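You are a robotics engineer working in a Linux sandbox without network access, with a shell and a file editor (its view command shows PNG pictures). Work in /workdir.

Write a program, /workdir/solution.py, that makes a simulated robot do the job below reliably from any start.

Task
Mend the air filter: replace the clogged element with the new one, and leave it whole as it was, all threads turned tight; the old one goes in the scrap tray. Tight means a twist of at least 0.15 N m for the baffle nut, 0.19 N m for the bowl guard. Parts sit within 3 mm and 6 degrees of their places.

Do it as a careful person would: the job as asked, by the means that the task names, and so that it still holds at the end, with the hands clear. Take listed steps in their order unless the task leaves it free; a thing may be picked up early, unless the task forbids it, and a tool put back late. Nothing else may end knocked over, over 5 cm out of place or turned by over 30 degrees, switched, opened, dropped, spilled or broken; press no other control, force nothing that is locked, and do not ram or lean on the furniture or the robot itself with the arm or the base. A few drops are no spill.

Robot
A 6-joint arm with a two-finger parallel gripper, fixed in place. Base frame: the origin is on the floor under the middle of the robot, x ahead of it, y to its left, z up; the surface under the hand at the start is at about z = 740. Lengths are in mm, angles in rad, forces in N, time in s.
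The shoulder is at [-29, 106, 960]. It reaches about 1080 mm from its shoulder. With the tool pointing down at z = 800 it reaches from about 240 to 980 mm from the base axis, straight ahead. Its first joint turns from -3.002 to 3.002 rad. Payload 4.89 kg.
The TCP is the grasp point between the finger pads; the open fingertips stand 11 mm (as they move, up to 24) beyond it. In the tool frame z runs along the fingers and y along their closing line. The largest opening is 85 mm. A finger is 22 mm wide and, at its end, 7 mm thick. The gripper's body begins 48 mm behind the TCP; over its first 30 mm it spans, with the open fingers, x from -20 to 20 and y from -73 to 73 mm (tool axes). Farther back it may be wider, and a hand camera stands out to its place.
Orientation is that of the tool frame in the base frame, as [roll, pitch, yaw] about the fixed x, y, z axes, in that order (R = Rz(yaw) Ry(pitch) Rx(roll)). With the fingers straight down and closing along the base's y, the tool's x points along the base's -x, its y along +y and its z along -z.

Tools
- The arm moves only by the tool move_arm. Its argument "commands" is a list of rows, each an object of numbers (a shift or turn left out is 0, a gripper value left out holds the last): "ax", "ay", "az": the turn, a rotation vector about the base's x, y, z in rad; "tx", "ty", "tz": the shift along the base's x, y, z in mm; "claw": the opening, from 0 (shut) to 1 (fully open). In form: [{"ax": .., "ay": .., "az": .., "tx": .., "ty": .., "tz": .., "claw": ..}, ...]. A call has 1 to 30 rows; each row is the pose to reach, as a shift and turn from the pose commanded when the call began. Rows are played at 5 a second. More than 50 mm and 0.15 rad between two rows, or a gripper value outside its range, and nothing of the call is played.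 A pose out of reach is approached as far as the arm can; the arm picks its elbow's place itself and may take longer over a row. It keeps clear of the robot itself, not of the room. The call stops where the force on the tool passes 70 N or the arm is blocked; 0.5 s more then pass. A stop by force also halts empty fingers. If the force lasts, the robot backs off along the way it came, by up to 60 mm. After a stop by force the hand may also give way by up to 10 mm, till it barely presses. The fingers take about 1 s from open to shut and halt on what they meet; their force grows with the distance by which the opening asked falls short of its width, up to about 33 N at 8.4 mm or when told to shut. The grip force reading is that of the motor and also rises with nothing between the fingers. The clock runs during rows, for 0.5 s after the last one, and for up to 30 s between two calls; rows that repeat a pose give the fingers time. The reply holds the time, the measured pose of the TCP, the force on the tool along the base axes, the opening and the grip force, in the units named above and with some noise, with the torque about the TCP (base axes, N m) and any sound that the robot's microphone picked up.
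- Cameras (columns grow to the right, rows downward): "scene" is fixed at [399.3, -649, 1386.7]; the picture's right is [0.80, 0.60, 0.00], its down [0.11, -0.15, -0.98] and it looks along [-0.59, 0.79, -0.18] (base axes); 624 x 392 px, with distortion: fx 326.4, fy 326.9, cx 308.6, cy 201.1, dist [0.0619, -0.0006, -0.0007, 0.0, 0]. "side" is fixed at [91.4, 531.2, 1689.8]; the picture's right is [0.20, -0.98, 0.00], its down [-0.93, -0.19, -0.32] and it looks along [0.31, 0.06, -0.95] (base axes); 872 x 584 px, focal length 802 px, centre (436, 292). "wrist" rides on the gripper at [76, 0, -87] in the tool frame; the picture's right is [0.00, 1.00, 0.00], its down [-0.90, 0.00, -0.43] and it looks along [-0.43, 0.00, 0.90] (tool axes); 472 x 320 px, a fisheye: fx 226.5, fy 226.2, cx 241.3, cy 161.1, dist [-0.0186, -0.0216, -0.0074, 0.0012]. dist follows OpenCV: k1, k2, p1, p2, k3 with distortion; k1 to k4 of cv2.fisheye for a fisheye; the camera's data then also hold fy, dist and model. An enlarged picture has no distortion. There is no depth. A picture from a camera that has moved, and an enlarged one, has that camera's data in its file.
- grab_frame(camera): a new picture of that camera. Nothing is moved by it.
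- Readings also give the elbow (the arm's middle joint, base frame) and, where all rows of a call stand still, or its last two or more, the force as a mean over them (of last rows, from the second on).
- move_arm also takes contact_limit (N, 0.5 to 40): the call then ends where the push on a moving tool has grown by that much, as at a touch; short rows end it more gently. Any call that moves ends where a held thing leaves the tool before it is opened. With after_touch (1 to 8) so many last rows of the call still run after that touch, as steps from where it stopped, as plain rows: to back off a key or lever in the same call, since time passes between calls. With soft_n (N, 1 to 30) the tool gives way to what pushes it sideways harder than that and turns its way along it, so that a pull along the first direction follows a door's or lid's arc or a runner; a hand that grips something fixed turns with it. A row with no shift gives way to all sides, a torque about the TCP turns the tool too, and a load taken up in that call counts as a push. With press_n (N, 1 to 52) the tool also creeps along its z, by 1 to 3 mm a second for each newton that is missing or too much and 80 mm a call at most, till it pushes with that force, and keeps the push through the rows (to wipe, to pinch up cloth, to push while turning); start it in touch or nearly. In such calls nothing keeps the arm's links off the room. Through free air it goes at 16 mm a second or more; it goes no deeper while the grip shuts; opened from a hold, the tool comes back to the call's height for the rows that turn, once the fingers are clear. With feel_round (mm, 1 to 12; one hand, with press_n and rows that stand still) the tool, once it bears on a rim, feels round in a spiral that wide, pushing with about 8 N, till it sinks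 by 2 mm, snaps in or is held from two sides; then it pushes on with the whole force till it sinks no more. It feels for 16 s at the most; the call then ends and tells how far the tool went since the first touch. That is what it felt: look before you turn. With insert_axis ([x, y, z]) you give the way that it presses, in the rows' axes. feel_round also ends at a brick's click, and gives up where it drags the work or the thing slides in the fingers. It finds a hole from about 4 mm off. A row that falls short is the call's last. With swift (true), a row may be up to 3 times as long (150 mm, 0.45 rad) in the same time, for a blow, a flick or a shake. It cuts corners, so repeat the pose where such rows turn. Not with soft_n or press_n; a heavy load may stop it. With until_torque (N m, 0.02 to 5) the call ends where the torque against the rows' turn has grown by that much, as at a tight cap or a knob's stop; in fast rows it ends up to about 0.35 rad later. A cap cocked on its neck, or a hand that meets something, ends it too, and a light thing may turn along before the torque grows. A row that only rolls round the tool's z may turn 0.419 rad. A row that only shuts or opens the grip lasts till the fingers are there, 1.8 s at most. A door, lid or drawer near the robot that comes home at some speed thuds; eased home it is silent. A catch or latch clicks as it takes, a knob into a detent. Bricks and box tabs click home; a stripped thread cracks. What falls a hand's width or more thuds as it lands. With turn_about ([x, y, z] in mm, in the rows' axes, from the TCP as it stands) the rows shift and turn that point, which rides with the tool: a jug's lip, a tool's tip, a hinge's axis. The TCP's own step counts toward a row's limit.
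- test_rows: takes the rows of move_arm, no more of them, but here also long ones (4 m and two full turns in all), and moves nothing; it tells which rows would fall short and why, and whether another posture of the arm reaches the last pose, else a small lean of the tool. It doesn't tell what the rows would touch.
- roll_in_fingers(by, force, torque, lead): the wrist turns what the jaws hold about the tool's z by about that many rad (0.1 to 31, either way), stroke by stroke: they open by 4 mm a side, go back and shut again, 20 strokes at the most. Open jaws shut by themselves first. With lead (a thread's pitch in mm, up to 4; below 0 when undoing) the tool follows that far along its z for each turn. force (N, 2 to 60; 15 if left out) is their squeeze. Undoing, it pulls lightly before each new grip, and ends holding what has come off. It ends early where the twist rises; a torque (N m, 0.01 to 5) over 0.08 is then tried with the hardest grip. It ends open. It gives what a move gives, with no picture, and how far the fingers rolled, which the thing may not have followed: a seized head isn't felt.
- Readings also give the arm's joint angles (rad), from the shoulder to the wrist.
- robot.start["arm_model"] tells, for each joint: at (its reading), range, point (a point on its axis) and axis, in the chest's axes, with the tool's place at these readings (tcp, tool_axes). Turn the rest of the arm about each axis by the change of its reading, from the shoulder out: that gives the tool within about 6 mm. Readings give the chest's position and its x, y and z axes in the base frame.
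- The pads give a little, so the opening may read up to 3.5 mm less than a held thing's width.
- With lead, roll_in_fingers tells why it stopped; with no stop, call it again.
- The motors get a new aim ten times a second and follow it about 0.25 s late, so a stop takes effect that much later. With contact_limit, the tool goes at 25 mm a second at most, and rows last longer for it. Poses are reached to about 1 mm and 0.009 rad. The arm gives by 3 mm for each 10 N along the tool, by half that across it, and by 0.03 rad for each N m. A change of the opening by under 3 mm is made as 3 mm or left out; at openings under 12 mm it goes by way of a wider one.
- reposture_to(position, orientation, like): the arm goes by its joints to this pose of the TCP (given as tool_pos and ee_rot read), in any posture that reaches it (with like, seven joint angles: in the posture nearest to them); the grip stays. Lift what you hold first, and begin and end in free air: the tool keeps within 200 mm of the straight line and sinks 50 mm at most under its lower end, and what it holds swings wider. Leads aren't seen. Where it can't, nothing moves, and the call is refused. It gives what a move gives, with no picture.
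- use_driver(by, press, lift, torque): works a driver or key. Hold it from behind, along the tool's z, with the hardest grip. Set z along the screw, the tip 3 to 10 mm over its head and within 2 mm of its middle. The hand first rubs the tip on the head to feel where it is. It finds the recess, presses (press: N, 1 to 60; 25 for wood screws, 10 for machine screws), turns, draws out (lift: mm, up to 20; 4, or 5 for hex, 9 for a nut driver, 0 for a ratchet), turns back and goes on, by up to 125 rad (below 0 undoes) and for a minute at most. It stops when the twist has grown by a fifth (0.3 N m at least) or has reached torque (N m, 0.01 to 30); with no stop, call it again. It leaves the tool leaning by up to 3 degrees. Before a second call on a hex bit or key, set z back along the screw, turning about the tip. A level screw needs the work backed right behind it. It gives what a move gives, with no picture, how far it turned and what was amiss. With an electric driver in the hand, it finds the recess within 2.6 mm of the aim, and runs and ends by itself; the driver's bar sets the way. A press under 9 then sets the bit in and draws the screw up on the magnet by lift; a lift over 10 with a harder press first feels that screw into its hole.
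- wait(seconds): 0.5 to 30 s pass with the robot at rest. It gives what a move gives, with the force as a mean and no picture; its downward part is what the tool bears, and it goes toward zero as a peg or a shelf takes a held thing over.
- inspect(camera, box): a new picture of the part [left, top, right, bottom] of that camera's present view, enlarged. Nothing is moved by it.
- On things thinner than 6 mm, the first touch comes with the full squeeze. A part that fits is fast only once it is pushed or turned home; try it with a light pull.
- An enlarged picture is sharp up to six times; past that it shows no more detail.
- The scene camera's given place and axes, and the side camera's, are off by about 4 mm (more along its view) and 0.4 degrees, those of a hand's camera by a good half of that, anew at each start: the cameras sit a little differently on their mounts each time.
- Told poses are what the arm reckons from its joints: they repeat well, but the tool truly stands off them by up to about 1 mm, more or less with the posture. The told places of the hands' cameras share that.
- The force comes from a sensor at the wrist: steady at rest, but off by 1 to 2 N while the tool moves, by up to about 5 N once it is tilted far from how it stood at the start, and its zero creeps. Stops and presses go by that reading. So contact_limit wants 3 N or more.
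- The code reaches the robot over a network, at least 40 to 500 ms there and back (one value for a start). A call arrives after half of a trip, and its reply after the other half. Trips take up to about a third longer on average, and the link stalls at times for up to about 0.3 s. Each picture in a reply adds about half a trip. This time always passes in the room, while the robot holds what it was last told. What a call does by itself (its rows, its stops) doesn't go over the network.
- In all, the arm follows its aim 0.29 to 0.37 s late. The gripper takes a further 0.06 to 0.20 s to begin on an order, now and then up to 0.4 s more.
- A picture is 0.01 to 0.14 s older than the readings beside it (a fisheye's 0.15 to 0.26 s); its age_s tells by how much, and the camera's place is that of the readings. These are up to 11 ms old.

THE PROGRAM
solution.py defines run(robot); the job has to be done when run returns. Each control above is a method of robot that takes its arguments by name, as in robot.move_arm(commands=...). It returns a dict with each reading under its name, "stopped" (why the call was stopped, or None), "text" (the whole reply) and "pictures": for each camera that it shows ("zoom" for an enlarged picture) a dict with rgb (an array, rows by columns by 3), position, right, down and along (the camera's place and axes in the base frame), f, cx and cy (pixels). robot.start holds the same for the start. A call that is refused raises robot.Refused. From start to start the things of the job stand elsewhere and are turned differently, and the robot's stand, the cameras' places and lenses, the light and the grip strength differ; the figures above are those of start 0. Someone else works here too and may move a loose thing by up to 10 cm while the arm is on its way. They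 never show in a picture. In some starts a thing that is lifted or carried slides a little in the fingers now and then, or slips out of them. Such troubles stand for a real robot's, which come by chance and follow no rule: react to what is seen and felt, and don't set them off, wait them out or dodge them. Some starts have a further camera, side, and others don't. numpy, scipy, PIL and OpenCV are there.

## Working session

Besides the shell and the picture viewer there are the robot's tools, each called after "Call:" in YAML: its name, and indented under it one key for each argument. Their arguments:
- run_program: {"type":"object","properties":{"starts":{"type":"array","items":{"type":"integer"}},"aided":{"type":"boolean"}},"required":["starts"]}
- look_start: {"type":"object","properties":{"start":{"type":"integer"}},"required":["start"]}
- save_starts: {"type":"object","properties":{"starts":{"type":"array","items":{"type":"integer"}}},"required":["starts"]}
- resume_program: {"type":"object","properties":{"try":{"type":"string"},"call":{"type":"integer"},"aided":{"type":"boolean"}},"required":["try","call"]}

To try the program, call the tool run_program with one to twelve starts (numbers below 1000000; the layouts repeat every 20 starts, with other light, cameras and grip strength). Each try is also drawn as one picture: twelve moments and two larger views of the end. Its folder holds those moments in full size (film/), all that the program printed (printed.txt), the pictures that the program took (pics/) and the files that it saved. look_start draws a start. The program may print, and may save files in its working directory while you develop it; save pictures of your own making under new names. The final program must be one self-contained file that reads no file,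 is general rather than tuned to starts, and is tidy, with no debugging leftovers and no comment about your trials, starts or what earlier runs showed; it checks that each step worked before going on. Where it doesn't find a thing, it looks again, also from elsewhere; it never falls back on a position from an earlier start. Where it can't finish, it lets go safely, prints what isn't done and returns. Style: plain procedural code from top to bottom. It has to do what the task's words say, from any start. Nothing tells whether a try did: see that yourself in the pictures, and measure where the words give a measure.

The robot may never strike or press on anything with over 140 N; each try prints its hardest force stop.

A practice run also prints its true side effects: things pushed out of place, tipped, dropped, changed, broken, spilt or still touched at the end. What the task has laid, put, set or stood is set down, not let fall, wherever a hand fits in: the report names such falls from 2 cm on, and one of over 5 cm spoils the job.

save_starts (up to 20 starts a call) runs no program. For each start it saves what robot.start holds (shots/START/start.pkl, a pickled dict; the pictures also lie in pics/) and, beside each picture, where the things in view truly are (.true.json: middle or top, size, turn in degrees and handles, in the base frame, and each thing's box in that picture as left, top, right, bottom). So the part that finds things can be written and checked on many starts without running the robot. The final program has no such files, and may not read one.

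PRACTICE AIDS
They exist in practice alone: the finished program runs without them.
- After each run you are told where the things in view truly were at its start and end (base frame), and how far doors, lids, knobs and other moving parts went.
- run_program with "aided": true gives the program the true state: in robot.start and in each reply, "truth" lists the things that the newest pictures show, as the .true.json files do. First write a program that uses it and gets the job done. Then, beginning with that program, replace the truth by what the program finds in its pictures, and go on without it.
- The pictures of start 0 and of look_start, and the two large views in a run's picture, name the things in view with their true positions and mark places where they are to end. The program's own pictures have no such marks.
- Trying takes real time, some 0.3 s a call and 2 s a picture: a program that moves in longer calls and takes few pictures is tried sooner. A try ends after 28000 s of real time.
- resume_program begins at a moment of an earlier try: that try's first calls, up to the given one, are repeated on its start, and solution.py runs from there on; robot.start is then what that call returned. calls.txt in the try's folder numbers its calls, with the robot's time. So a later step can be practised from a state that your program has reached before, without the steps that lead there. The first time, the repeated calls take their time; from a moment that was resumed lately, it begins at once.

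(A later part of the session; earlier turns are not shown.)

```bash
cd /workdir; grep -A200 "DROP" runs/029_start175/log.txt | grep -E "FALLEN|PRINT|STOP|close_on|take_fallen|TRUTH|let_go" | cut -c1-260 | head -70; echo;  grep -A300 "DROP new" runs/029_start177/log.txt | grep -E "FALLEN|PRINT|STOP|close_on|TRUTH" | cut -c1-260 | head -70
```

```text
 455.2 PRINT DROP baffle nut carry 2 frac 0.95 at [ 465. -575.  883.]
 458.9 PRINT take off the baffle nut: the baffle nut has slipped out of the fingers
 480.7    FALLEN029 search<stand_up<take_off baffle nut [ 435. -561.  740.] [0.46, 0.46, 0.75, 0.75] [0.5  0.27] (array([ 434.6, -560.4,  753.8]), array([-0.5 , -0.84, -0.22])) truth ([433.0, -562.0, 752.0], 102)
 480.7    FALLEN030 search<stand_up<take_off baffle nut [ 627. -654.  740.] [0.4, 0.46, 0.42, 0.4] [0.27 0.16] None truth ([433.0, -562.0, 752.0], 102)
 480.7    FALLEN031 search<stand_up<take_off baffle nut [ 669. -618.  740.] [0.35, 0.34, 0.4, 0.33] [0.25 0.16] None truth ([433.0, -562.0, 752.0], 102)
 488.7    FALLEN036 search<stand_up<take_off baffle nut [ 435. -560.  754.] [0.34, 0.4, 0.29, 0.66] [0.3  0.29] (array([ 433.3, -561.4,  753.8]), array([-0.52, -0.83, -0.22])) truth ([433.0, -562.0, 752.0], 102)
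 493.5 #97 move set_claw<take_fallen<turn_over {'n': 1, 'claw': np.float64(0.47058823529411764)} [434.7, -560.0, 863.5] [3.138, -0.005, 2.609] F [-0.1, -0.1, 0.1] Tz 0.03 gap 40.0  
 505.7 #100 move set_claw<close_on<take_fallen {'n': 1, 'claw': 0} [433.2, -561.3, 766.1] [3.138, -0.003, -2.128] F [0.1, 0.1, 0.5] Tz 0.05 gap 27.6  
 507.4 #101 move move<move<move {'n': 10, 'miss': [-0.0, 0.2, -55.2]} [433.2, -561.2, 854.8] [3.14, -0.005, -2.128] F [-0.1, -0.3, 0.0] Tz 0.01 gap 0.0  STOP stopped in row 5: the held thing left the tool; the commanded pose is 
 507.4 PRINT take off the baffle nut: the baffle nut has slipped out of the fingers
 532.7    FALLEN045 search<stand_up<take_off baffle nut [ 627. -654.  740.] [0.42, 0.45, 0.45, 0.42] [0.28 0.13] None truth ([425.0, -529.0, 752.0], 102)
 532.7    FALLEN046 search<stand_up<take_off baffle nut [ 669. -618.  740.] [0.35, 0.35, 0.35, 0.32] [0.19 0.2 ] None truth ([425.0, -529.0, 752.0], 102)
 532.7    FALLEN047 search<stand_up<take_off baffle nut [ 423. -528.  740.] [0.71, 0.44, 0.48, 0.48] [0.34 0.52] (array([ 427.2, -527.8,  753.8]), array([ 0.9 ,  0.38, -0.22])) truth ([425.0, -529.0, 752.0], 102)
 540.5    FALLEN052 search<stand_up<take_off baffle nut [ 427. -528.  754.] [0.59, 0.4, 0.38, 0.34] [0.23 0.52] (array([ 425.3, -528.4,  753.8]), array([ 0.89,  0.39, -0.22])) truth ([425.0, -529.0, 752.0], 102)
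 545.5 #126 move set_claw<take_fallen<turn_over {'n': 1, 'claw': np.float64(0.47058823529411764)} [427.6, -527.7, 863.7] [3.138, 0.0, 1.972] F [0.2, 0.1, 0.4] Tz 0.04 gap 40.0  
 554.1 #128 move move<move<move {'contact_limit': 4, 'n': 26, 'miss': [0.3, -0.4, 26.0]} [425.6, -528.8, 792.0] [-3.14, -0.002, 0.417] F [0.1, 0.2, 1.0] Tz 0.04 gap 40.0  STOP stopped in row 17: the force on the tool changed by as much as was ask
 555.8 PRINT take off the baffle nut: the fingers met something on their way to the baffle nut
 581.1    FALLEN061 search<stand_up<take_off baffle nut [ 426. -528.  740.] [0.7, 0.45, 0.49, 0.47] [0.33 0.53] (array([ 427. , -528. ,  753.8]), array([ 0.9 ,  0.38, -0.22])) truth ([425.0, -529.0, 752.0], 102)
 581.1    FALLEN062 search<stand_up<take_off baffle nut [ 576. -708.  740.] [0.42, 0.42, 0.39, 0.33] [0.12 0.33] None truth ([425.0, -529.0, 752.0], 102)
 581.1    FALLEN063 search<stand_up<take_off baffle nut [ 723. -576.  740.] [0.37, 0.34, 0.37, 0.37] [0.23 0.26] None truth ([425.0, -529.0, 752.0], 102)
 588.7    FALLEN068 search<stand_up<take_off baffle nut [ 427. -528.  754.] [0.58, 0.39, 0.38, 0.32] [0.24 0.54] (array([ 425.8, -528.8,  753.8]), array([ 0.9 ,  0.38, -0.22])) truth ([425.0, -529.0, 752.0], 102)
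 593.3 #154 move set_claw<take_fallen<turn_over {'n': 1, 'claw': np.float64(0.3058823529411765)} [426.5, -528.0, 863.6] [3.141, 0.002, 1.972] F [0.4, 0.3, -0.2] Tz 0.01 gap 26.0  
 602.4 #157 move set_claw<close_on<take_fallen {'n': 1, 'claw': 0} [425.5, -529.0, 765.8] [3.141, 0.002, 1.972] F [-0.1, 0.3, 0.6] Tz 0.01 gap 15.9  
 602.4 PRINT take off the baffle nut: the fingers have missed the baffle nut
 625.2    FALLEN077 search<stand_up<take_off baffle nut [ 426. -528.  740.] [0.71, 0.44, 0.49, 0.47] [0.34 0.52] (array([ 429.5, -526.5,  753.8]), array([ 0.9 ,  0.37, -0.22])) truth ([428.0, -528.0, 752.0], 102)
 625.2    FALLEN078 search<stand_up<take_off baffle nut [ 606. -672.  740.] [0.36, 0.44, 0.44, 0.38] [0.3  0.17] None truth ([428.0, -528.0, 752.0], 102)
 625.2    FALLEN079 search<stand_up<take_off baffle nut [ 687. -600.  740.] [0.41, 0.43, 0.43, 0.41] [0.26 0.18] None truth ([428.0, -528.0, 752.0], 102)
 633.0    FALLEN084 search<stand_up<take_off baffle nut [ 429. -526.  754.] [0.58, 0.39, 0.36, 0.32] [0.23 0.55] (array([ 428.3, -527.4,  753.8]), array([ 0.89,  0.39, -0.22])) truth ([428.0, -528.0, 752.0], 102)
 637.4 #182 move set_claw<take_fallen<turn_over {'n': 1, 'claw': np.float64(0.3058823529411765)} [429.5, -526.0, 863.7] [3.141, 0.0, 1.96] F [0.2, 0.4, 0.2] Tz 0.04 gap 24.4  
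 646.6 #185 move set_claw<close_on<take_fallen {'n': 1, 'claw': 0} [428.2, -527.7, 766.4] [-3.141, 0.002, 1.979] F [-0.1, 0.1, 1.5] Tz 0.04 gap 15.9  
 646.6 PRINT take off the baffle nut: the fingers have missed the baffle nut
 650.2 PRINT Not done: take off the baffle nut; scrap the clogged element; put on the new element; screw on the baffle nut; put on the bowl; screw on the bowl guard

 527.3 PRINT DROP new element carry 5 frac 0.95 at [395. 729. 887.]
 530.6 PRINT put on the new element: the new element has slipped out of the fingers
 548.8    FALLEN041 search<stand_up<fetch new element [312. 786. 740.] [0.32, 0.32, 0.32, 0.32]  None truth ([316.0, 636.0, 756.0], 90)
 548.8    FALLEN042 search<stand_up<fetch new element [387. 756. 740.] [0.43, 0.39, 0.43, 0.39]  None truth ([316.0, 636.0, 756.0], 90)
 548.8    FALLEN043 search<stand_up<fetch new element [387. 681. 740.] [0.51, 0.53, 0.51, 0.53]  None truth ([316.0, 636.0, 756.0], 90)
 555.5    FALLEN048 search<stand_up<fetch new element [429. 762. 740.] [0.54, 0.46, 0.54, 0.46]  None truth ([316.0, 636.0, 756.0], 90)
 555.5    FALLEN049 search<stand_up<fetch new element [429. 690. 740.] [0.63, 0.56, 0.63, 0.56]  (array([422.1, 690.9, 752.5]), array([1., 0., 0.])) truth ([316.0, 636.0, 756.0], 90)
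 555.5    FALLEN050 search<stand_up<fetch new element [390. 762. 740.] [0.48, 0.42, 0.48, 0.42]  None truth ([316.0, 636.0, 756.0], 90)
 564.7    FALLEN055 search<stand_up<fetch new element [309. 780. 740.] [0.28, 0.28, 0.28, 0.28]  None truth ([316.0, 636.0, 756.0], 90)
 564.7    FALLEN056 search<stand_up<fetch new element [384. 765. 740.] [0.5, 0.47, 0.5, 0.47]  None truth ([316.0, 636.0, 756.0], 90)
 564.7    FALLEN057 search<stand_up<fetch new element [384. 696. 740.] [0.49, 0.5, 0.49, 0.5]  None truth ([316.0, 636.0, 756.0], 90)
 571.7    FALLEN062 search<stand_up<fetch new element [516. 567. 740.] [0.38, 0.44, 0.38, 0.44]  None truth ([316.0, 636.0, 756.0], 90)
 571.7    FALLEN063 search<stand_up<fetch new element [321. 630. 740.] [0.89, 0.89, 0.89, 0.89]  (array([316.1, 635.8, 752.5]), array([0.89, 0.46, 0.  ])) truth ([316.0, 636.0, 756.0], 90)
 571.7    FALLEN064 search<stand_up<fetch new element [315. 804. 740.] [0.34, 0.32, 0.34, 0.32]  None truth ([316.0, 636.0, 756.0], 90)
 578.3    FALLEN069 search<stand_up<fetch new element [316. 636. 752.] [0.88, 0.89, 0.88, 0.89]  (array([315.5, 636.4, 752.5]), array([0.89, 0.45, 0.  ])) truth ([316.0, 636.0, 756.0], 90)
 589.1 #179 move move<move<move {'contact_limit': 4, 'n': 26, 'miss': [0.6, 0.6, 36.2]} [316.1, 637.0, 802.2] [3.138, 0.002, 0.464] F [-0.5, -0.7, 1.2] Tz 0.01 gap 34.8  STOP stopped in row 14: the force on the tool changed by as much as was ask
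 590.4 PRINT put on the new element: the fingers met something on their way to the new element
 623.3    FALLEN082 search<stand_up<fetch new element [312. 789. 740.] [0.32, 0.31, 0.32, 0.31]  None truth ([316.0, 636.0, 756.0], 90)
 623.3    FALLEN083 search<stand_up<fetch new element [387. 756. 740.] [0.44, 0.39, 0.44, 0.39]  None truth ([316.0, 636.0, 756.0], 90)
 623.3    FALLEN084 search<stand_up<fetch new element [387. 681. 740.] [0.52, 0.53, 0.52, 0.53]  None truth ([316.0, 636.0, 756.0], 90)
 630.6    FALLEN089 search<stand_up<fetch new element [429. 762. 740.] [0.55, 0.45, 0.55, 0.45]  None truth ([316.0, 636.0, 756.0], 90)
 630.6    FALLEN090 search<stand_up<fetch new element [429. 690. 740.] [0.63, 0.57, 0.63, 0.57]  (array([421.5, 690.9, 752.5]), array([1., 0., 0.])) truth ([316.0, 636.0, 756.0], 90)
 630.6    FALLEN091 search<stand_up<fetch new element [390. 762. 740.] [0.48, 0.42, 0.48, 0.42]  None truth ([316.0, 636.0, 756.0], 90)
 640.3    FALLEN096 search<stand_up<fetch new element [306. 780. 740.] [0.29, 0.27, 0.29, 0.27]  None truth ([316.0, 636.0, 756.0], 90)
 640.3    FALLEN097 search<stand_up<fetch new element [384. 765. 740.] [0.5, 0.48, 0.5, 0.48]  None truth ([316.0, 636.0, 756.0], 90)
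 640.3    FALLEN098 search<stand_up<fetch new element [384. 693. 740.] [0.5, 0.49, 0.5, 0.49]  None truth ([316.0, 636.0, 756.0], 90)
 647.6    FALLEN103 search<stand_up<fetch new element [516. 564. 740.] [0.38, 0.44, 0.38, 0.44]  None truth ([316.0, 636.0, 756.0], 90)
 647.6    FALLEN104 search<stand_up<fetch new element [321. 630. 740.] [0.89, 0.89, 0.89, 0.89]  (array([316.1, 635.8, 752.5]), array([0.89, 0.46, 0.  ])) truth ([316.0, 636.0, 756.0], 90)
 647.6    FALLEN105 search<stand_up<fetch new element [387. 744. 740.] [0.41, 0.39, 0.41, 0.39]  None truth ([316.0, 636.0, 756.0], 90)
 654.3    FALLEN110 search<stand_up<fetch new element [316. 636. 752.] [0.88, 0.88, 0.88, 0.88]  (array([315.2, 636.7, 752.5]), array([0.89, 0.45, 0.  ])) truth ([316.0, 636.0, 756.0], 90)
 670.3 #241 move move<move<move {'contact_limit': 4, 'n': 26, 'miss': [-0.1, -0.3, 27.0]} [315.1, 636.4, 793.0] [-3.138, -0.007, 2.045] F [-0.1, -0.9, 1.4] Tz 0.01 gap 44.0  STOP stopped in row 17: the force on the tool changed by as much as was ask
 671.8 PRINT put on the new element: the fingers met something on their way to the new element
 703.6    FALLEN123 search<stand_up<fetch new element [387. 756. 740.] [0.44, 0.38, 0.44, 0.38]  None truth ([316.0, 636.0, 756.0], 90)
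 703.6    FALLEN124 search<stand_up<fetch new element [312. 783. 740.] [0.32, 0.31, 0.32, 0.31]  None truth ([316.0, 636.0, 756.0], 90)
 703.6    FALLEN125 search<stand_up<fetch new element [387. 681. 740.] [0.51, 0.52, 0.51, 0.52]  None truth ([316.0, 636.0, 756.0], 90)
 710.8    FALLEN130 search<stand_up<fetch new element [429. 762. 740.] [0.54, 0.45, 0.54, 0.45]  None truth ([316.0, 636.0, 756.0], 90)
 710.8    FALLEN131 search<stand_up<fetch new element [429. 690. 740.] [0.63, 0.56, 0.63, 0.56]  (array([421.8, 690.6, 752.5]), array([1., 0., 0.])) truth ([316.0, 636.0, 756.0], 90)
 710.8    FALLEN132 search<stand_up<fetch new element [390. 762. 740.] [0.45, 0.43, 0.45, 0.43]  None truth ([316.0, 636.0, 756.0], 90)
 720.5    FALLEN137 search<stand_up<fetch new element [306. 780. 740.] [0.28, 0.27, 0.28, 0.27]  None truth ([316.0, 636.0, 756.0], 90)
 720.5    FALLEN138 search<stand_up<fetch new element [384. 765. 740.] [0.5, 0.47, 0.5, 0.47]  None truth ([316.0, 636.0, 756.0], 90)
 720.5    FALLEN139 search<stand_up<fetch new element [384. 696. 740.] [0.5, 0.49, 0.5, 0.49]  None truth ([316.0, 636.0, 756.0], 90)
 727.7    FALLEN144 search<stand_up<fetch new element [516. 564. 740.] [0.38, 0.44, 0.38, 0.44]  None truth ([316.0, 636.0, 756.0], 90)
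 727.7    FALLEN145 search<stand_up<fetch new element [387. 744. 740.] [0.42, 0.36, 0.42, 0.36]  None truth ([316.0, 636.0, 756.0], 90)
 727.7    FALLEN146 search<stand_up<fetch new element [321. 630. 740.] [0.89, 0.89, 0.89, 0.89]  (array([316.4, 635.8, 752.5]), array([-0.89, -0.45,  0.  ])) truth ([316.0, 636.0, 756.0], 90)
 734.4    FALLEN151 search<stand_up<fetch new element [316. 636. 752.] [0.88, 0.88, 0.88, 0.88]  (array([315.2, 636.7, 752.5]), array([-0.89, -0.45,  0.  ])) truth ([316.0, 636.0, 756.0], 90)
 750.4      TRUTH moved clogged element [289.0, 648.0, 761.0] tilt 0
 750.4      TRUTH moved scrap tray [291.0, 648.0, 755.0] tilt 0
 750.4 #303 move set_claw<close_on<take_fallen {'n': 1, 'claw': 0} [315.0, 636.6, 767.5] [3.14, 0.0, 2.824] F [-1.3, 0.1, 3.5] Tz 0.0 gap 39.6  
 767.8 #308 move move<move<move {'contact_limit': 4, 'n': 24, 'miss': [-0.1, 0.2, 11.6]} [285.0, 540.1, 763.6] [3.14, 0.005, 2.297] F [0.5, -1.2, 1.3] Tz 0.03 gap 39.6  STOP stopped in row 18: the force on the tool changed by as much as was ask
 776.8    FALLEN156 search<stand_up<fetch new element [288. 540. 740.] [0.85, 0.36, 0.85, 0.36]  (array([286.6, 538.6, 752.5]), array([ 1.  , -0.04,  0.  ])) truth ([286.0, 538.0, 752.0], 90)
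 776.8    FALLEN157 search<stand_up<fetch new element [387. 684. 740.] [0.53, 0.52, 0.53, 0.52]  None truth ([286.0, 538.0, 752.0], 90)
 776.8    FALLEN158 search<stand_up<fetch new element [312. 783. 740.] [0.32, 0.31, 0.32, 0.31]  None truth ([286.0, 538.0, 752.0], 90)
 784.0    FALLEN163 search<stand_up<fetch new element [287. 539. 752.] [0.86, 0.34, 0.86, 0.34]  (array([286.3, 538.3, 752.5]), array([-1.  ,  0.03,  0.  ])) truth ([286.0, 538.0, 752.0], 90)
 800.5 #329 move set_claw<close_on<take_fallen {'n': 1, 'claw': 0} [300.8, 537.8, 768.4] [3.14, 0.552, -0.035] F [-0.6, -1.8, 0.0] Tz -0.11 gap 23.3  
 818.5 #334 move move<move<move {'contact_limit': 4, 'n': 24, 'miss': [0.2, 0.1, 23.4]} [285.3, 540.0, 775.4] [-3.134, -0.901, -0.077] F [-0.1, -1.4, 1.9] Tz 0.2 gap 23.3  STOP stopped in row 12: the force on the tool changed by as much as was ask
 819.7      TRUTH moved new element [295.0, 539.0, 757.0] tilt 180
 840.0 #348 move set_claw<close_on<pick_up {'n': 1, 'claw': 0} [296.0, 539.4, 773.9] [-3.14, 0.0, -2.229] F [0.2, -0.4, 1.2] Tz 0.03 gap 24.4  
 851.4 #354 move move<move<move {'contact_limit': 5, 'n': 9, 'miss': [0.4, 0.2, 5.0]} [407.7, 730.2, 826.5] [-3.141, -0.003, -2.014] F [-0.3, -0.4, 1.3] Tz 0.04 gap 24.4  STOP stopped in row 8: the force on the tool changed by as much as was aske
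 871.1 #369 move set_claw<close_on<pick_up {'n': 1, 'claw': 0} [215.4, 778.8, 769.8] [-3.14, 0.0, -1.768] F [0.1, -0.7, 0.5] Tz 0.04 gap 21.8  
 877.1 PRINT DROP baffle nut over the filter going down foot at 110
 881.8 PRINT screw on the baffle nut: the baffle nut has slipped out of the fingers
 957.6      TRUTH moved baffle nut [407.0, 730.0, 845.0] tilt 1
 957.6 #384 roll roll<lift_off<put_on {'by': -30, 'lead': -1, 'force': 40} [407.7, 730.2, 867.0] [3.14, -0.007, 0.41] F [0.1, -0.4, -0.1] Tz 0.03 gap 21.8 {'fingers rolled': -9.425} STOP it has come off its thread and is still held
 958.5 #385 move set_claw<close_on<lift_off {'n': 1, 'claw': 0} [407.7, 730.2, 866.9] [3.14, -0.007, 0.41] F [-0.1, -0.2, -0.1] Tz 0.03 gap 21.8  
 971.0 #391 move move<move<move {'contact_limit': 5, 'n': 9, 'miss': [0.2, 0.4, 3.8]} [406.7, 729.3, 861.8] [-3.141, -0.002, -2.011] F [0.2, 0.0, 1.0] Tz 0.05 gap 21.8  STOP stopped in row 6: the force on the tool changed by as much as was aske
1128.1 #394 roll roll<put_on<run {'by': 30, 'lead': 1, 'force': 15, 'torque': 0.25} [406.5, 729.4, 856.3] [-3.136, 0.021, -2.269] F [0.4, -0.1, 0.7] Tz 0.02 gap 34.4 {'fingers rolled': 3.56} STOP the twist at the wrist rose to the torque asked for
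1146.8 #409 move set_claw<close_on<pick_up {'n': 1, 'claw': 0} [309.0, 773.6, 803.5] [-3.14, 0.0, -1.885] F [0.3, -0.2, 1.3] Tz 0.03 gap 39.2  
1158.3 #415 move move<move<move {'contact_limit': 5, 'n': 9, 'miss': [-0.2, 0.3, 4.2]} [406.8, 729.8, 847.7] [3.139, 0.002, -2.016] F [0.3, -0.1, 1.1] Tz 0.03 gap 39.2  STOP stopped in row 8: the force on the tool changed by as much as was aske
```

```bash
cd /workdir && wc -l dev/main.py && sed -n 1,420p dev/main.py
```

```text
1002 dev/main.py
"""Replace the clogged element of the air filter, working from the hand camera.

Guard, bowl and nut come off and are stood on free mat, the clogged element goes into the scrap
tray, and the filter is built up again round the new element. Every step begins with a look, so
a step that suffers a setback is simply begun again. Lengths are in mm, angles in rad.
"""
import cv2
import numpy as np
from scipy.optimize import least_squares
from scipy.spatial.transform import Rotation

BENCH = 740.0
OVERHEAD = BENCH + 340
UP = np.array([0.0, 0.0, 1.0])
FINGERS_DOWN = Rotation.from_euler("xyz", [np.pi, 0, np.pi])
MAT_RGB = np.array([0.44, 0.59, 0.53], np.float32)
TRAY_SIDE, TRAY_RIM, TRAY_FLOOR = 110, 30, 4

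# The plan of the room on which things are sought and obstacles are drawn.
CELL = 3.0
PLAN = np.dstack(np.meshgrid(*[np.arange(-1200, 1200, CELL)] * 2))

# A part's place is that of its foot, the middle of its lower face.
#   seat: the foot's height over the bench in the whole filter; over: what the foot has to clear
#   grip: the TCP's height over the foot; width: the opening when it is held; claw: the one before
#   travel: the length of its thread; twist: how tight it is made, in N m
#   rims, upturned: arcs seen from above as (radius, height, from, to), in degrees from the camera's side
#   body: the cylinders that it is made of, as (radius, from, to); hold: where it is taken when it lies
#   match: how well a picture has to fit the rims
GUARD, BOWL, NUT, OLD, NEW = "bowl guard", "filter bowl", "baffle nut", "clogged element", "new element"
ELEMENT = dict(radius=12.5, height=34, seat=52, over=98, grip=34, width=24, claw=0.55, match=0.56,
               rims=[(12.5, 33, 100, 180), (5.5, 32, 0, 180), (12.5, 0.7, 0, 65)],
               body=[(12.5, 0, 17), (12.5, 17, 34)], hold=22)
PARTS = {
    GUARD: dict(colour="blue", radius=29, height=78, seat=38, over=120, grip=72, width=47, claw=0.9,
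                pitch=2, travel=6, twist=0.3, match=0.63,
                rims=[(24, 76, 100, 180), (6.5, 78, 0, 180), (28.7, 1, 0, 65)],
                upturned=[(28.7, 78, 0, 180), (25.2, 78, 0, 180)],
                body=[(29, 0, 14), (24, 14, 77)], hold=66),
    BOWL: dict(colour="pale", radius=22, height=76, seat=44, over=102, grip=64, width=39, claw=0.75, match=0.54,
               rims=[(19, 64.6, 100, 180), (4.4, 75, 0, 180), (19.2, 64, 0, 80)],
               body=[(22, 0, 6), (19.5, 6, 65), (4.4, 68, 76)], hold=50),
    NUT: dict(colour="black", radius=15, height=16, seat=86, over=98, grip=29.5, width=23, claw=0.55,
              pitch=1, travel=6, twist=0.25, match=0.58,
              rims=[(12, 15.6, 100, 180), (4.3, 16, 0, 180), (14.5, 0.2, 0, 65)],
              upturned=[(14.7, 16, 0, 180), (5.5, 16, 0, 180)],
              body=[(15, 0, 3), (12, 4, 16)], hold=11),
    OLD: dict(ELEMENT, colour="brown"),
    NEW: dict(ELEMENT, colour="white"),
}

# The hand's lean as it takes a fallen part and as it puts it down again: nearly a quarter turn.
LEAN_TAKING, LEAN_PUTTING = 0.55, -0.9

state = {}


class Setback(Exception):
    """A check has failed; the step has to be begun again."""


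def at(place, z):
    return np.array([place[0], place[1], z], float)


def distance(a, b):
    return float(np.linalg.norm(np.subtract(a[:2], b[:2])))


def bearing(place):
    """The direction from the arm's first joint to a place."""
    return float(np.arctan2(place[1] - state["base"][1], place[0] - state["base"][0]))


def heading(angle):
    return np.array([np.cos(angle), np.sin(angle), 0.0])


def wrapped(yaw, place):
    """The same yaw, counted within half a turn of the bearing of a place."""
    return bearing(place) + (yaw - bearing(place) + np.pi) % (2 * np.pi) - np.pi


# ---------------------------------------------------------------- pictures

def camera(picture, error=None):
    """A picture's eye point and axes, corrected by the error of the camera's mounting."""
    error = state["mount error"] if error is None else error
    axes = np.column_stack([picture["right"], picture["down"], picture["along"]])
    return picture["position"] + axes @ error[:3], axes @ Rotation.from_rotvec(error[3:]).as_matrix()


def project(picture, points):
    eye, axes = camera(picture)
    x, y, z = np.moveaxis((points - eye) @ axes, -1, 0)
    if picture.get("model") == "fisheye":
        off_axis = np.hypot(x, y) + 1e-9
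        angle = np.minimum(np.arctan2(off_axis, z), 1.35)
        scale = angle * np.polyval([*picture["dist"][::-1], 1], angle ** 2) / off_axis
    else:
        scale = 1 / z
    return np.stack([picture["cx"] + picture["f"] * scale * x,
                     picture["cy"] + picture.get("fy", picture["f"]) * scale * y], -1)


def sample(picture, image, points):
    """The values of an image made from the picture at a table of points in space."""
    return cv2.remap(image.astype(np.float32), project(picture, points).astype(np.float32), None,
                     cv2.INTER_LINEAR)


def plan_view(picture, image, z):
    return sample(picture, image, np.dstack([PLAN, np.full(PLAN.shape[:2], z)]))


def wide_picture():
    state["wide"] = state["robot"].grab_frame(camera="wrist")["pictures"]["wrist"]
    state["wide pose"] = tool_pose()
    return state["wide"]


def close_up(point, reach):
    """An enlarged picture of what lies within reach of a point, or None if that is out of view."""
    (then, turn_then), (now, turn_now) = state["wide pose"], tool_pose()
    seen_as = then + (turn_then * turn_now.inv()).apply(point - now)
    wide = state["wide"]
    pixel = project(wide, seen_as)
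    size = np.array(wide["rgb"].shape[1::-1])
    if np.any(pixel < 10) or np.any(pixel > size - 10):
        return None
    half = max(30, wide["f"] * reach / np.linalg.norm(seen_as - wide["position"]))
    box = np.r_[np.maximum(pixel - half, 0), np.minimum(pixel + half, size)]
    return state["robot"].inspect(camera="wrist", box=[int(edge) for edge in box])["pictures"]["zoom"]


def colours(picture):
    """Masks of the colours that matter, with the green mat as the reference for light and tint."""
    rgb = cv2.GaussianBlur(picture["rgb"].astype(np.float32) / 255, (0, 0), 0.7)
    hue, saturation, value = cv2.split(cv2.cvtColor(rgb, cv2.COLOR_RGB2HSV))
    green = (hue > 120) & (hue < 190) & (saturation > 0.1) & (saturation < 0.5) & (value > 0.2)
    if picture.get("model") == "fisheye" and green.mean() > 0.03:
        state["mat rgb"] = np.median(rgb[green], axis=0)
    hue, saturation, value = cv2.split(cv2.cvtColor(rgb * MAT_RGB / state["mat rgb"], cv2.COLOR_RGB2HSV))
    return {
        "mat": (hue > 130) & (hue < 185) & (saturation > 0.15) & (saturation < 0.5) & (value > 0.22),
        "yellow": (hue > 45) & (hue <= 130) & (saturation > 0.2) & (value > 0.45),
        "red": ((hue < 10) | (hue > 340)) & (saturation > 0.35) & (value > 0.25),
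        "blue": (hue > 198) & (hue < 235) & (saturation > 0.36) & (value > 0.25),
        "brown": (hue >= 10) & (hue < 42) & (saturation > 0.25) & (value < 0.7),
        "pale": (hue > 150) & (hue < 205) & (saturation > 0.07) & (saturation < 0.205) & (value > 0.45),
        "white": (saturation < 0.16) & (value > 0.5),
        "black": (value < 0.25) | ((saturation < 0.2) & (value < 0.45)),
    }


# ---------------------------------------------------------------- finding things

def edge_tensor(picture, blur):
    blur = max(blur, 1.5)
    image = cv2.GaussianBlur(np.log(picture["rgb"].astype(np.float32) + 25), (0, 0), blur)
    dx = cv2.Sobel(image, cv2.CV_32F, 1, 0) * blur / 8
    dy = cv2.Sobel(image, cv2.CV_32F, 0, 1) * blur / 8
    return np.dstack([(dx * dx).sum(2), (dx * dy).sum(2), (dy * dy).sum(2)])


def edge_match(picture, tensor, origins, points, tangents):
    """How well each point of a model, set at each of the origins, lies on an edge that runs its way."""
    model = origins.mean(0) + points
    along = project(picture, model + tangents / 10) - project(picture, model)
    u, v = (along / np.linalg.norm(along, axis=1, keepdims=True)).T
    xx, xy, yy = np.moveaxis(sample(picture, tensor, origins[:, None] + points), -1, 0)
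    strength = np.sqrt(xx + yy) + 1e-6
    return ((xx * v * v - 2 * xy * u * v + yy * u * u) / strength ** 2) ** 2 * strength / (strength + 0.04)


def square_grid(span, step):
    x, y = np.meshgrid(*[np.arange(-span, span + step / 2, step)] * 2)
    return np.column_stack([x.ravel(), y.ravel(), np.zeros(x.size)])


def rim_points(rims, towards):
    """Points of a standing part's visible rims, from the place where it stands, and their directions."""
    points, tangents = [], []
    for radius, height, first, last in rims:
        angle = np.radians(np.linspace(first, last, 16))
        angle = towards + np.r_[angle, -angle]
        points.append(np.column_stack([radius * np.cos(angle), radius * np.sin(angle), height + 0 * angle]))
        tangents.append(np.column_stack([-np.sin(angle), np.cos(angle), 0 * angle]))
    return np.vstack(points), np.vstack(tangents)


def fit_rims(picture, rims, foot, span, depth):
    """The foot, within span sideways and depth in height, at which the rims lie best on edges.

    Also gives how well each rim matches there, from 0 to 1.
    """
    eye = camera(picture)[0]
    ray = foot + UP * rims[0][1] - eye
    step = min(span / 8, 1.5)
    while True:
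        tensor = edge_tensor(picture, 0.8 * step * picture["f"] / np.linalg.norm(ray))
        levels = np.linspace(-depth, depth, 9 if depth else 1)
        feet = np.vstack([foot + square_grid(span, step) + level * ray / ray[2] for level in levels])
        match = edge_match(picture, tensor, feet, *rim_points(rims, np.arctan2(eye[1] - foot[1], eye[0] - foot[0])))
        best = match.mean(1).argmax()
        foot = feet[best]
        if step < 0.15:
            return foot, match[best].reshape(len(rims), -1).mean(1)
        span, step, depth = 1.6 * step, 0.4 * step, 0.4 * depth


def recognise(picture, name, guess, span, depth):
    """The foot of the part if the close-up shows it upright near the guess, else None."""
    foot, match = fit_rims(picture, PARTS[name]["rims"], guess, span, depth)
    if match.mean() < PARTS[name]["match"] or match.min() < 0.35:
        return None
    if name == NUT:  # An element on the stud has much the same rims, but no black face.
        face = foot + rim_points([(8, PARTS[NUT]["height"], 0, 180)], 0)[0]
        if sample(picture, colours(picture)["black"], face[None]).mean() < 0.5:
            return None
    return foot


def measure(name, guess, span=8, depth=0):
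    part = PARTS[name]
    picture = close_up(guess + UP * 0.6 * part["height"], part["radius"] + 0.25 * part["height"] + span + 4)
    return None if picture is None else recognise(picture, name, guess, span, depth)


def outline(name, axis, view):
    """Points of a lying part's outline as it is seen along the view, from its middle, and their directions."""
    body, half = PARTS[name]["body"], PARTS[name]["height"] / 2
    side = np.cross(axis, view)
    side /= np.linalg.norm(side)
    points, tangents = [], []
    for radius, first, last in body:
        points += [np.outer(np.linspace(first, last, 10)[1:-1], axis) + sign * radius * side for sign in (-1, 1)]
        tangents.append(np.tile(axis, (16, 1)))
    angle = np.linspace(0.3, np.pi - 0.3, 16)
    for radius, height, end in ((body[0][0], body[0][1], -1), (body[-1][0], body[-1][2], 1)):
        bulge = np.cross(axis, side) * np.copysign(1, end * axis @ view + half)
        points.append(height * axis + radius * (np.outer(np.cos(angle), side) + np.outer(np.sin(angle), bulge)))
        tangents.append(np.outer(np.cos(angle), bulge) - np.outer(np.sin(angle), side))
    return np.vstack(points) - axis * half, np.vstack(tangents)


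def fit_lying(picture, name, guess, angle, span):
    """The match, middle and axis of a part that lies near the guess and points roughly along the angle."""
    (wide, _, first), (narrow, _, last) = PARTS[name]["body"][:2]
    slope, half = (wide - narrow) / (last - first), PARTS[name]["height"] / 2
    middle = at(guess, BENCH + wide - slope * (half - first))
    view = middle - camera(picture)[0]
    step, swing = span / 14, np.pi / 4
    while True:
        tensor = edge_tensor(picture, 0.8 * step * picture["f"] / np.linalg.norm(view))
        middles = middle + square_grid(span, step)
        angles = angle + np.linspace(-swing, swing, 15)
        axes = [(heading(a) - slope * UP) / np.hypot(1, slope) for a in angles]
        match = np.array([edge_match(picture, tensor, middles, *outline(name, axis, view)).mean(1) for axis in axes])
        turn, shift = np.unravel_index(match.argmax(), match.shape)
        middle, angle = middles[shift], angles[turn]
        if step < 0.3:
            return match.max(), middle, axes[turn]
        span, step, swing = 3 * step, 0.5 * step, 0.4 * swing


def measure_fallen(name, guess):
    """The middle and axis of the part if a close-up shows it lying or upside down near the guess, else None."""
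    part = PARTS[name]
    span = 6 + 0.3 * part["height"]
    picture = close_up(at(guess, BENCH + part["radius"]), part["radius"] + 0.3 * part["height"] + span)
    if picture is None:
        return None
    fits = [fit_lying(picture, name, guess, quarter * np.pi / 2, span) for quarter in range(4)]
    if "upturned" in part:
        place, match = fit_rims(picture, part["upturned"], at(guess, BENCH), span, 0)
        fits.append((match.min(), place + UP * part["height"] / 2, -UP))
    match, middle, axis = max(fits, key=lambda fit: fit[0])
    return (middle, axis) if match > (0.44 if name == BOWL else 0.55) else None


def disc_sum(image, radius):
    size = 2 * int(round(radius / CELL)) + 1
    return cv2.filter2D(image, -1, cv2.getStructuringElement(cv2.MORPH_ELLIPSE, (size, size)).astype(np.float32))


def ring_mean(image, inner, outer):
    ones = np.ones((1, 1), np.float32)
    return (disc_sum(image, outer) - disc_sum(image, inner)) / (disc_sum(ones, outer) - disc_sum(ones, inner))


def likely_places(picture, name, z, near=None):
    """Where patches of the part's colour and size stand out from the mat, likeliest first."""
    part = PARTS[name]
    masks = colours(picture)
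    radius, height = part["rims"][0][:2]
    top, middle, bottom = [plan_view(picture, masks[part["colour"]], z + share * height) for share in (1, 0.5, 0)]
    inside = ring_mean(0.6 * top + 0.2 * middle + 0.2 * bottom, 0, radius)
    around = ring_mean(plan_view(picture, masks["mat"], z + height / 2) - middle, 1.6 * radius, 2.8 * radius)
    score = inside * (1 + around) * (inside > 0.3)
    if near is not None:
        away = np.linalg.norm(PLAN - near[:2], axis=2)
        score *= np.clip(1.2 - (away / 400) ** 2, 0, 1)
    places = []
    while len(places) < 3 and score.max() > 0.45:
        places.append(at(PLAN[np.unravel_index(score.argmax(), score.shape)], z))
        score[np.linalg.norm(PLAN - places[-1][:2], axis=2) < 2.5 * radius] = 0
    return places


def find_tray(picture):
    """The corners of the red scrap tray by the filter, or None if not all of it is in view."""
    red = plan_view(picture, colours(picture)["red"], BENCH + TRAY_RIM) > 0.5
    red &= np.linalg.norm(PLAN - state["filter"][:2], axis=2) < 400
    count, labels, stats, _ = cv2.connectedComponentsWithStats(red.astype(np.uint8))
    for label in 1 + np.argsort(-stats[1:, cv2.CC_STAT_AREA])[:3]:
        box = cv2.minAreaRect(PLAN[labels == label].astype(np.float32))
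        if all(abs(side - TRAY_SIDE - 3) < 13 for side in box[1]):
            return cv2.boxPoints(box).astype(float)
    return None


# ---------------------------------------------------------------- room to move

def cell(points):
    return np.clip(np.round((np.asarray(points)[..., :2] - PLAN[0, 0]) / CELL).astype(int), 0, len(PLAN) - 1)


def map_bench(pictures):
    """Give a height to all that stays where it is. What is not seen to be mat counts as a steep hill."""
    free = np.zeros(PLAN.shape[:2], np.uint8)
    for picture in pictures:
        masks = colours(picture)
        free |= plan_view(picture, masks["mat"] | masks["yellow"], BENCH) > 0.5
    cv2.fillConvexPoly(free, cell(state["tray"] + 0.3 * (state["tray"] - state["tray"].mean(0))), 1)
    cv2.circle(free, cell(state["places"][NEW]).tolist(), int(24 / CELL), 1, -1)
    taken = cv2.morphologyEx(1 - free, cv2.MORPH_OPEN, np.ones((3, 3), np.uint8))
    state["fixtures"] = np.minimum(20 * taken + 2 * CELL * cv2.distanceTransform(taken, cv2.DIST_L2, 5), 280)
    near_filter = np.linalg.norm(PLAN - state["filter"][:2], axis=2) < 75
    state["fixtures"][near_filter] = np.minimum(state["fixtures"][near_filter], PARTS[OLD]["seat"])


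def obstacles(without):
    """The height over the bench of everything but the named part."""
    heights = state["fixtures"].copy()
    layer = np.zeros_like(heights)
    cv2.fillConvexPoly(layer, cell(state["tray"]), TRAY_RIM)
    discs = [(state["filter"], 8, PARTS[OLD]["over"])]
    discs += [(foot, PARTS[name]["radius"], foot[2] + PARTS[name]["height"] - BENCH)
              for name, foot in state["places"].items() if name != without]
    for place, radius, height in sorted(discs, key=lambda disc: disc[2]):
        cv2.circle(layer, cell(place).tolist(), int(np.ceil(radius / CELL)), float(height), -1)
    return np.maximum(heights, layer)


def grown(heights, margin):
    size = 2 * int(margin / CELL) + 1
    return cv2.dilate(heights, cv2.getStructuringElement(cv2.MORPH_ELLIPSE, (size, size)))


def hand_points(opening):
    """Points of the fingers, the gripper's body, the camera and the wrist, in the tool frame."""
    half = opening / 2
    boxes = [((-11, 11), (half, half + 8), 22), ((-13, 13), (half, half + 22), -10),
             ((-20, 20), (0, 73), -48), ((-45, 45), (0, 45), -78), ((55, 100), (0, 25), -72)]
    boxes += [((-50, 50), (0, 50), z) for z in (-130, -170, -210, -250)]
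    return np.array([(x, side * y, z) for xs, ys, z in boxes for side in (-1, 1)
                     for x in np.linspace(*xs, 4) for y in np.linspace(*ys, 6)])


def height_at(heights, points):
    column, row = cell(points).T
    return heights[row, column]


def overlap(heights, points):
    """How far the deepest of the points lies under the top of the obstacles."""
    return float((BENCH + height_at(heights, points) - points[:, 2]).max())


def free_room(heights):
    return CELL * cv2.distanceTransform((heights == 0).astype(np.uint8), cv2.DIST_L2, 5)


def free_spot(name):
    """A place on the mat with room for the hand round the part, near the filter and well in reach."""
    room = free_room(obstacles(name))
    reach = np.linalg.norm(PLAN - state["base"], axis=2)
    cost = (np.linalg.norm(PLAN - state["filter"][:2], axis=2) + 8 * np.maximum(70 - room, 0)
            + 3 * np.maximum(np.abs(reach - 600) - 200, 0))
    cost[(room < PARTS[name]["radius"] + 20) | (np.abs(reach - 600) > 260)] = np.inf
    if np.isinf(cost.min()):
        raise Setback("there is no free place on the mat")
    return at(PLAN[np.unravel_index(cost.argmin(), cost.shape)], BENCH)


def room_to_turn(name):
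    """A place on the mat, and a yaw across the arm, at which the hand can lean far both ways."""
    heights = obstacles(name)
    room = free_room(heights)[::5, ::5]
    places = PLAN[::5, ::5]
    fit = (room > PARTS[name]["radius"] + 15) & (np.abs(np.linalg.norm(places - state["base"], axis=2) - 620) < 200)
    heights, points = grown(heights, 12), hand_points(85 * PARTS[name]["claw"])
    options = []
    for place, space in zip(places[fit], room[fit]):
        for yaw in bearing(place) + np.array([-1.9, -1.6, -1.3, 1.3, 1.6, 1.9]):
            hand = np.vstack([orientation(yaw, lean).apply(points) for lean in (LEAN_TAKING, LEAN_PUTTING)])
            crowding = max(overlap(heights, at(place, BENCH + 30) + hand), 0)
            options.append((3 * crowding - min(space, 90), *place, yaw))
    if not options:
        raise Setback("there is no free place on the mat")
    _, x, y, yaw = min(options)
    return np.array([x, y, BENCH]), yaw


# ---------------------------------------------------------------- moving

def orientation(yaw, lean):
    """The tool with its camera on the side opposite to the yaw, its fingers leaning towards the yaw."""
    return Rotation.from_euler("yz", [-lean, yaw]) * FINGERS_DOWN
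```

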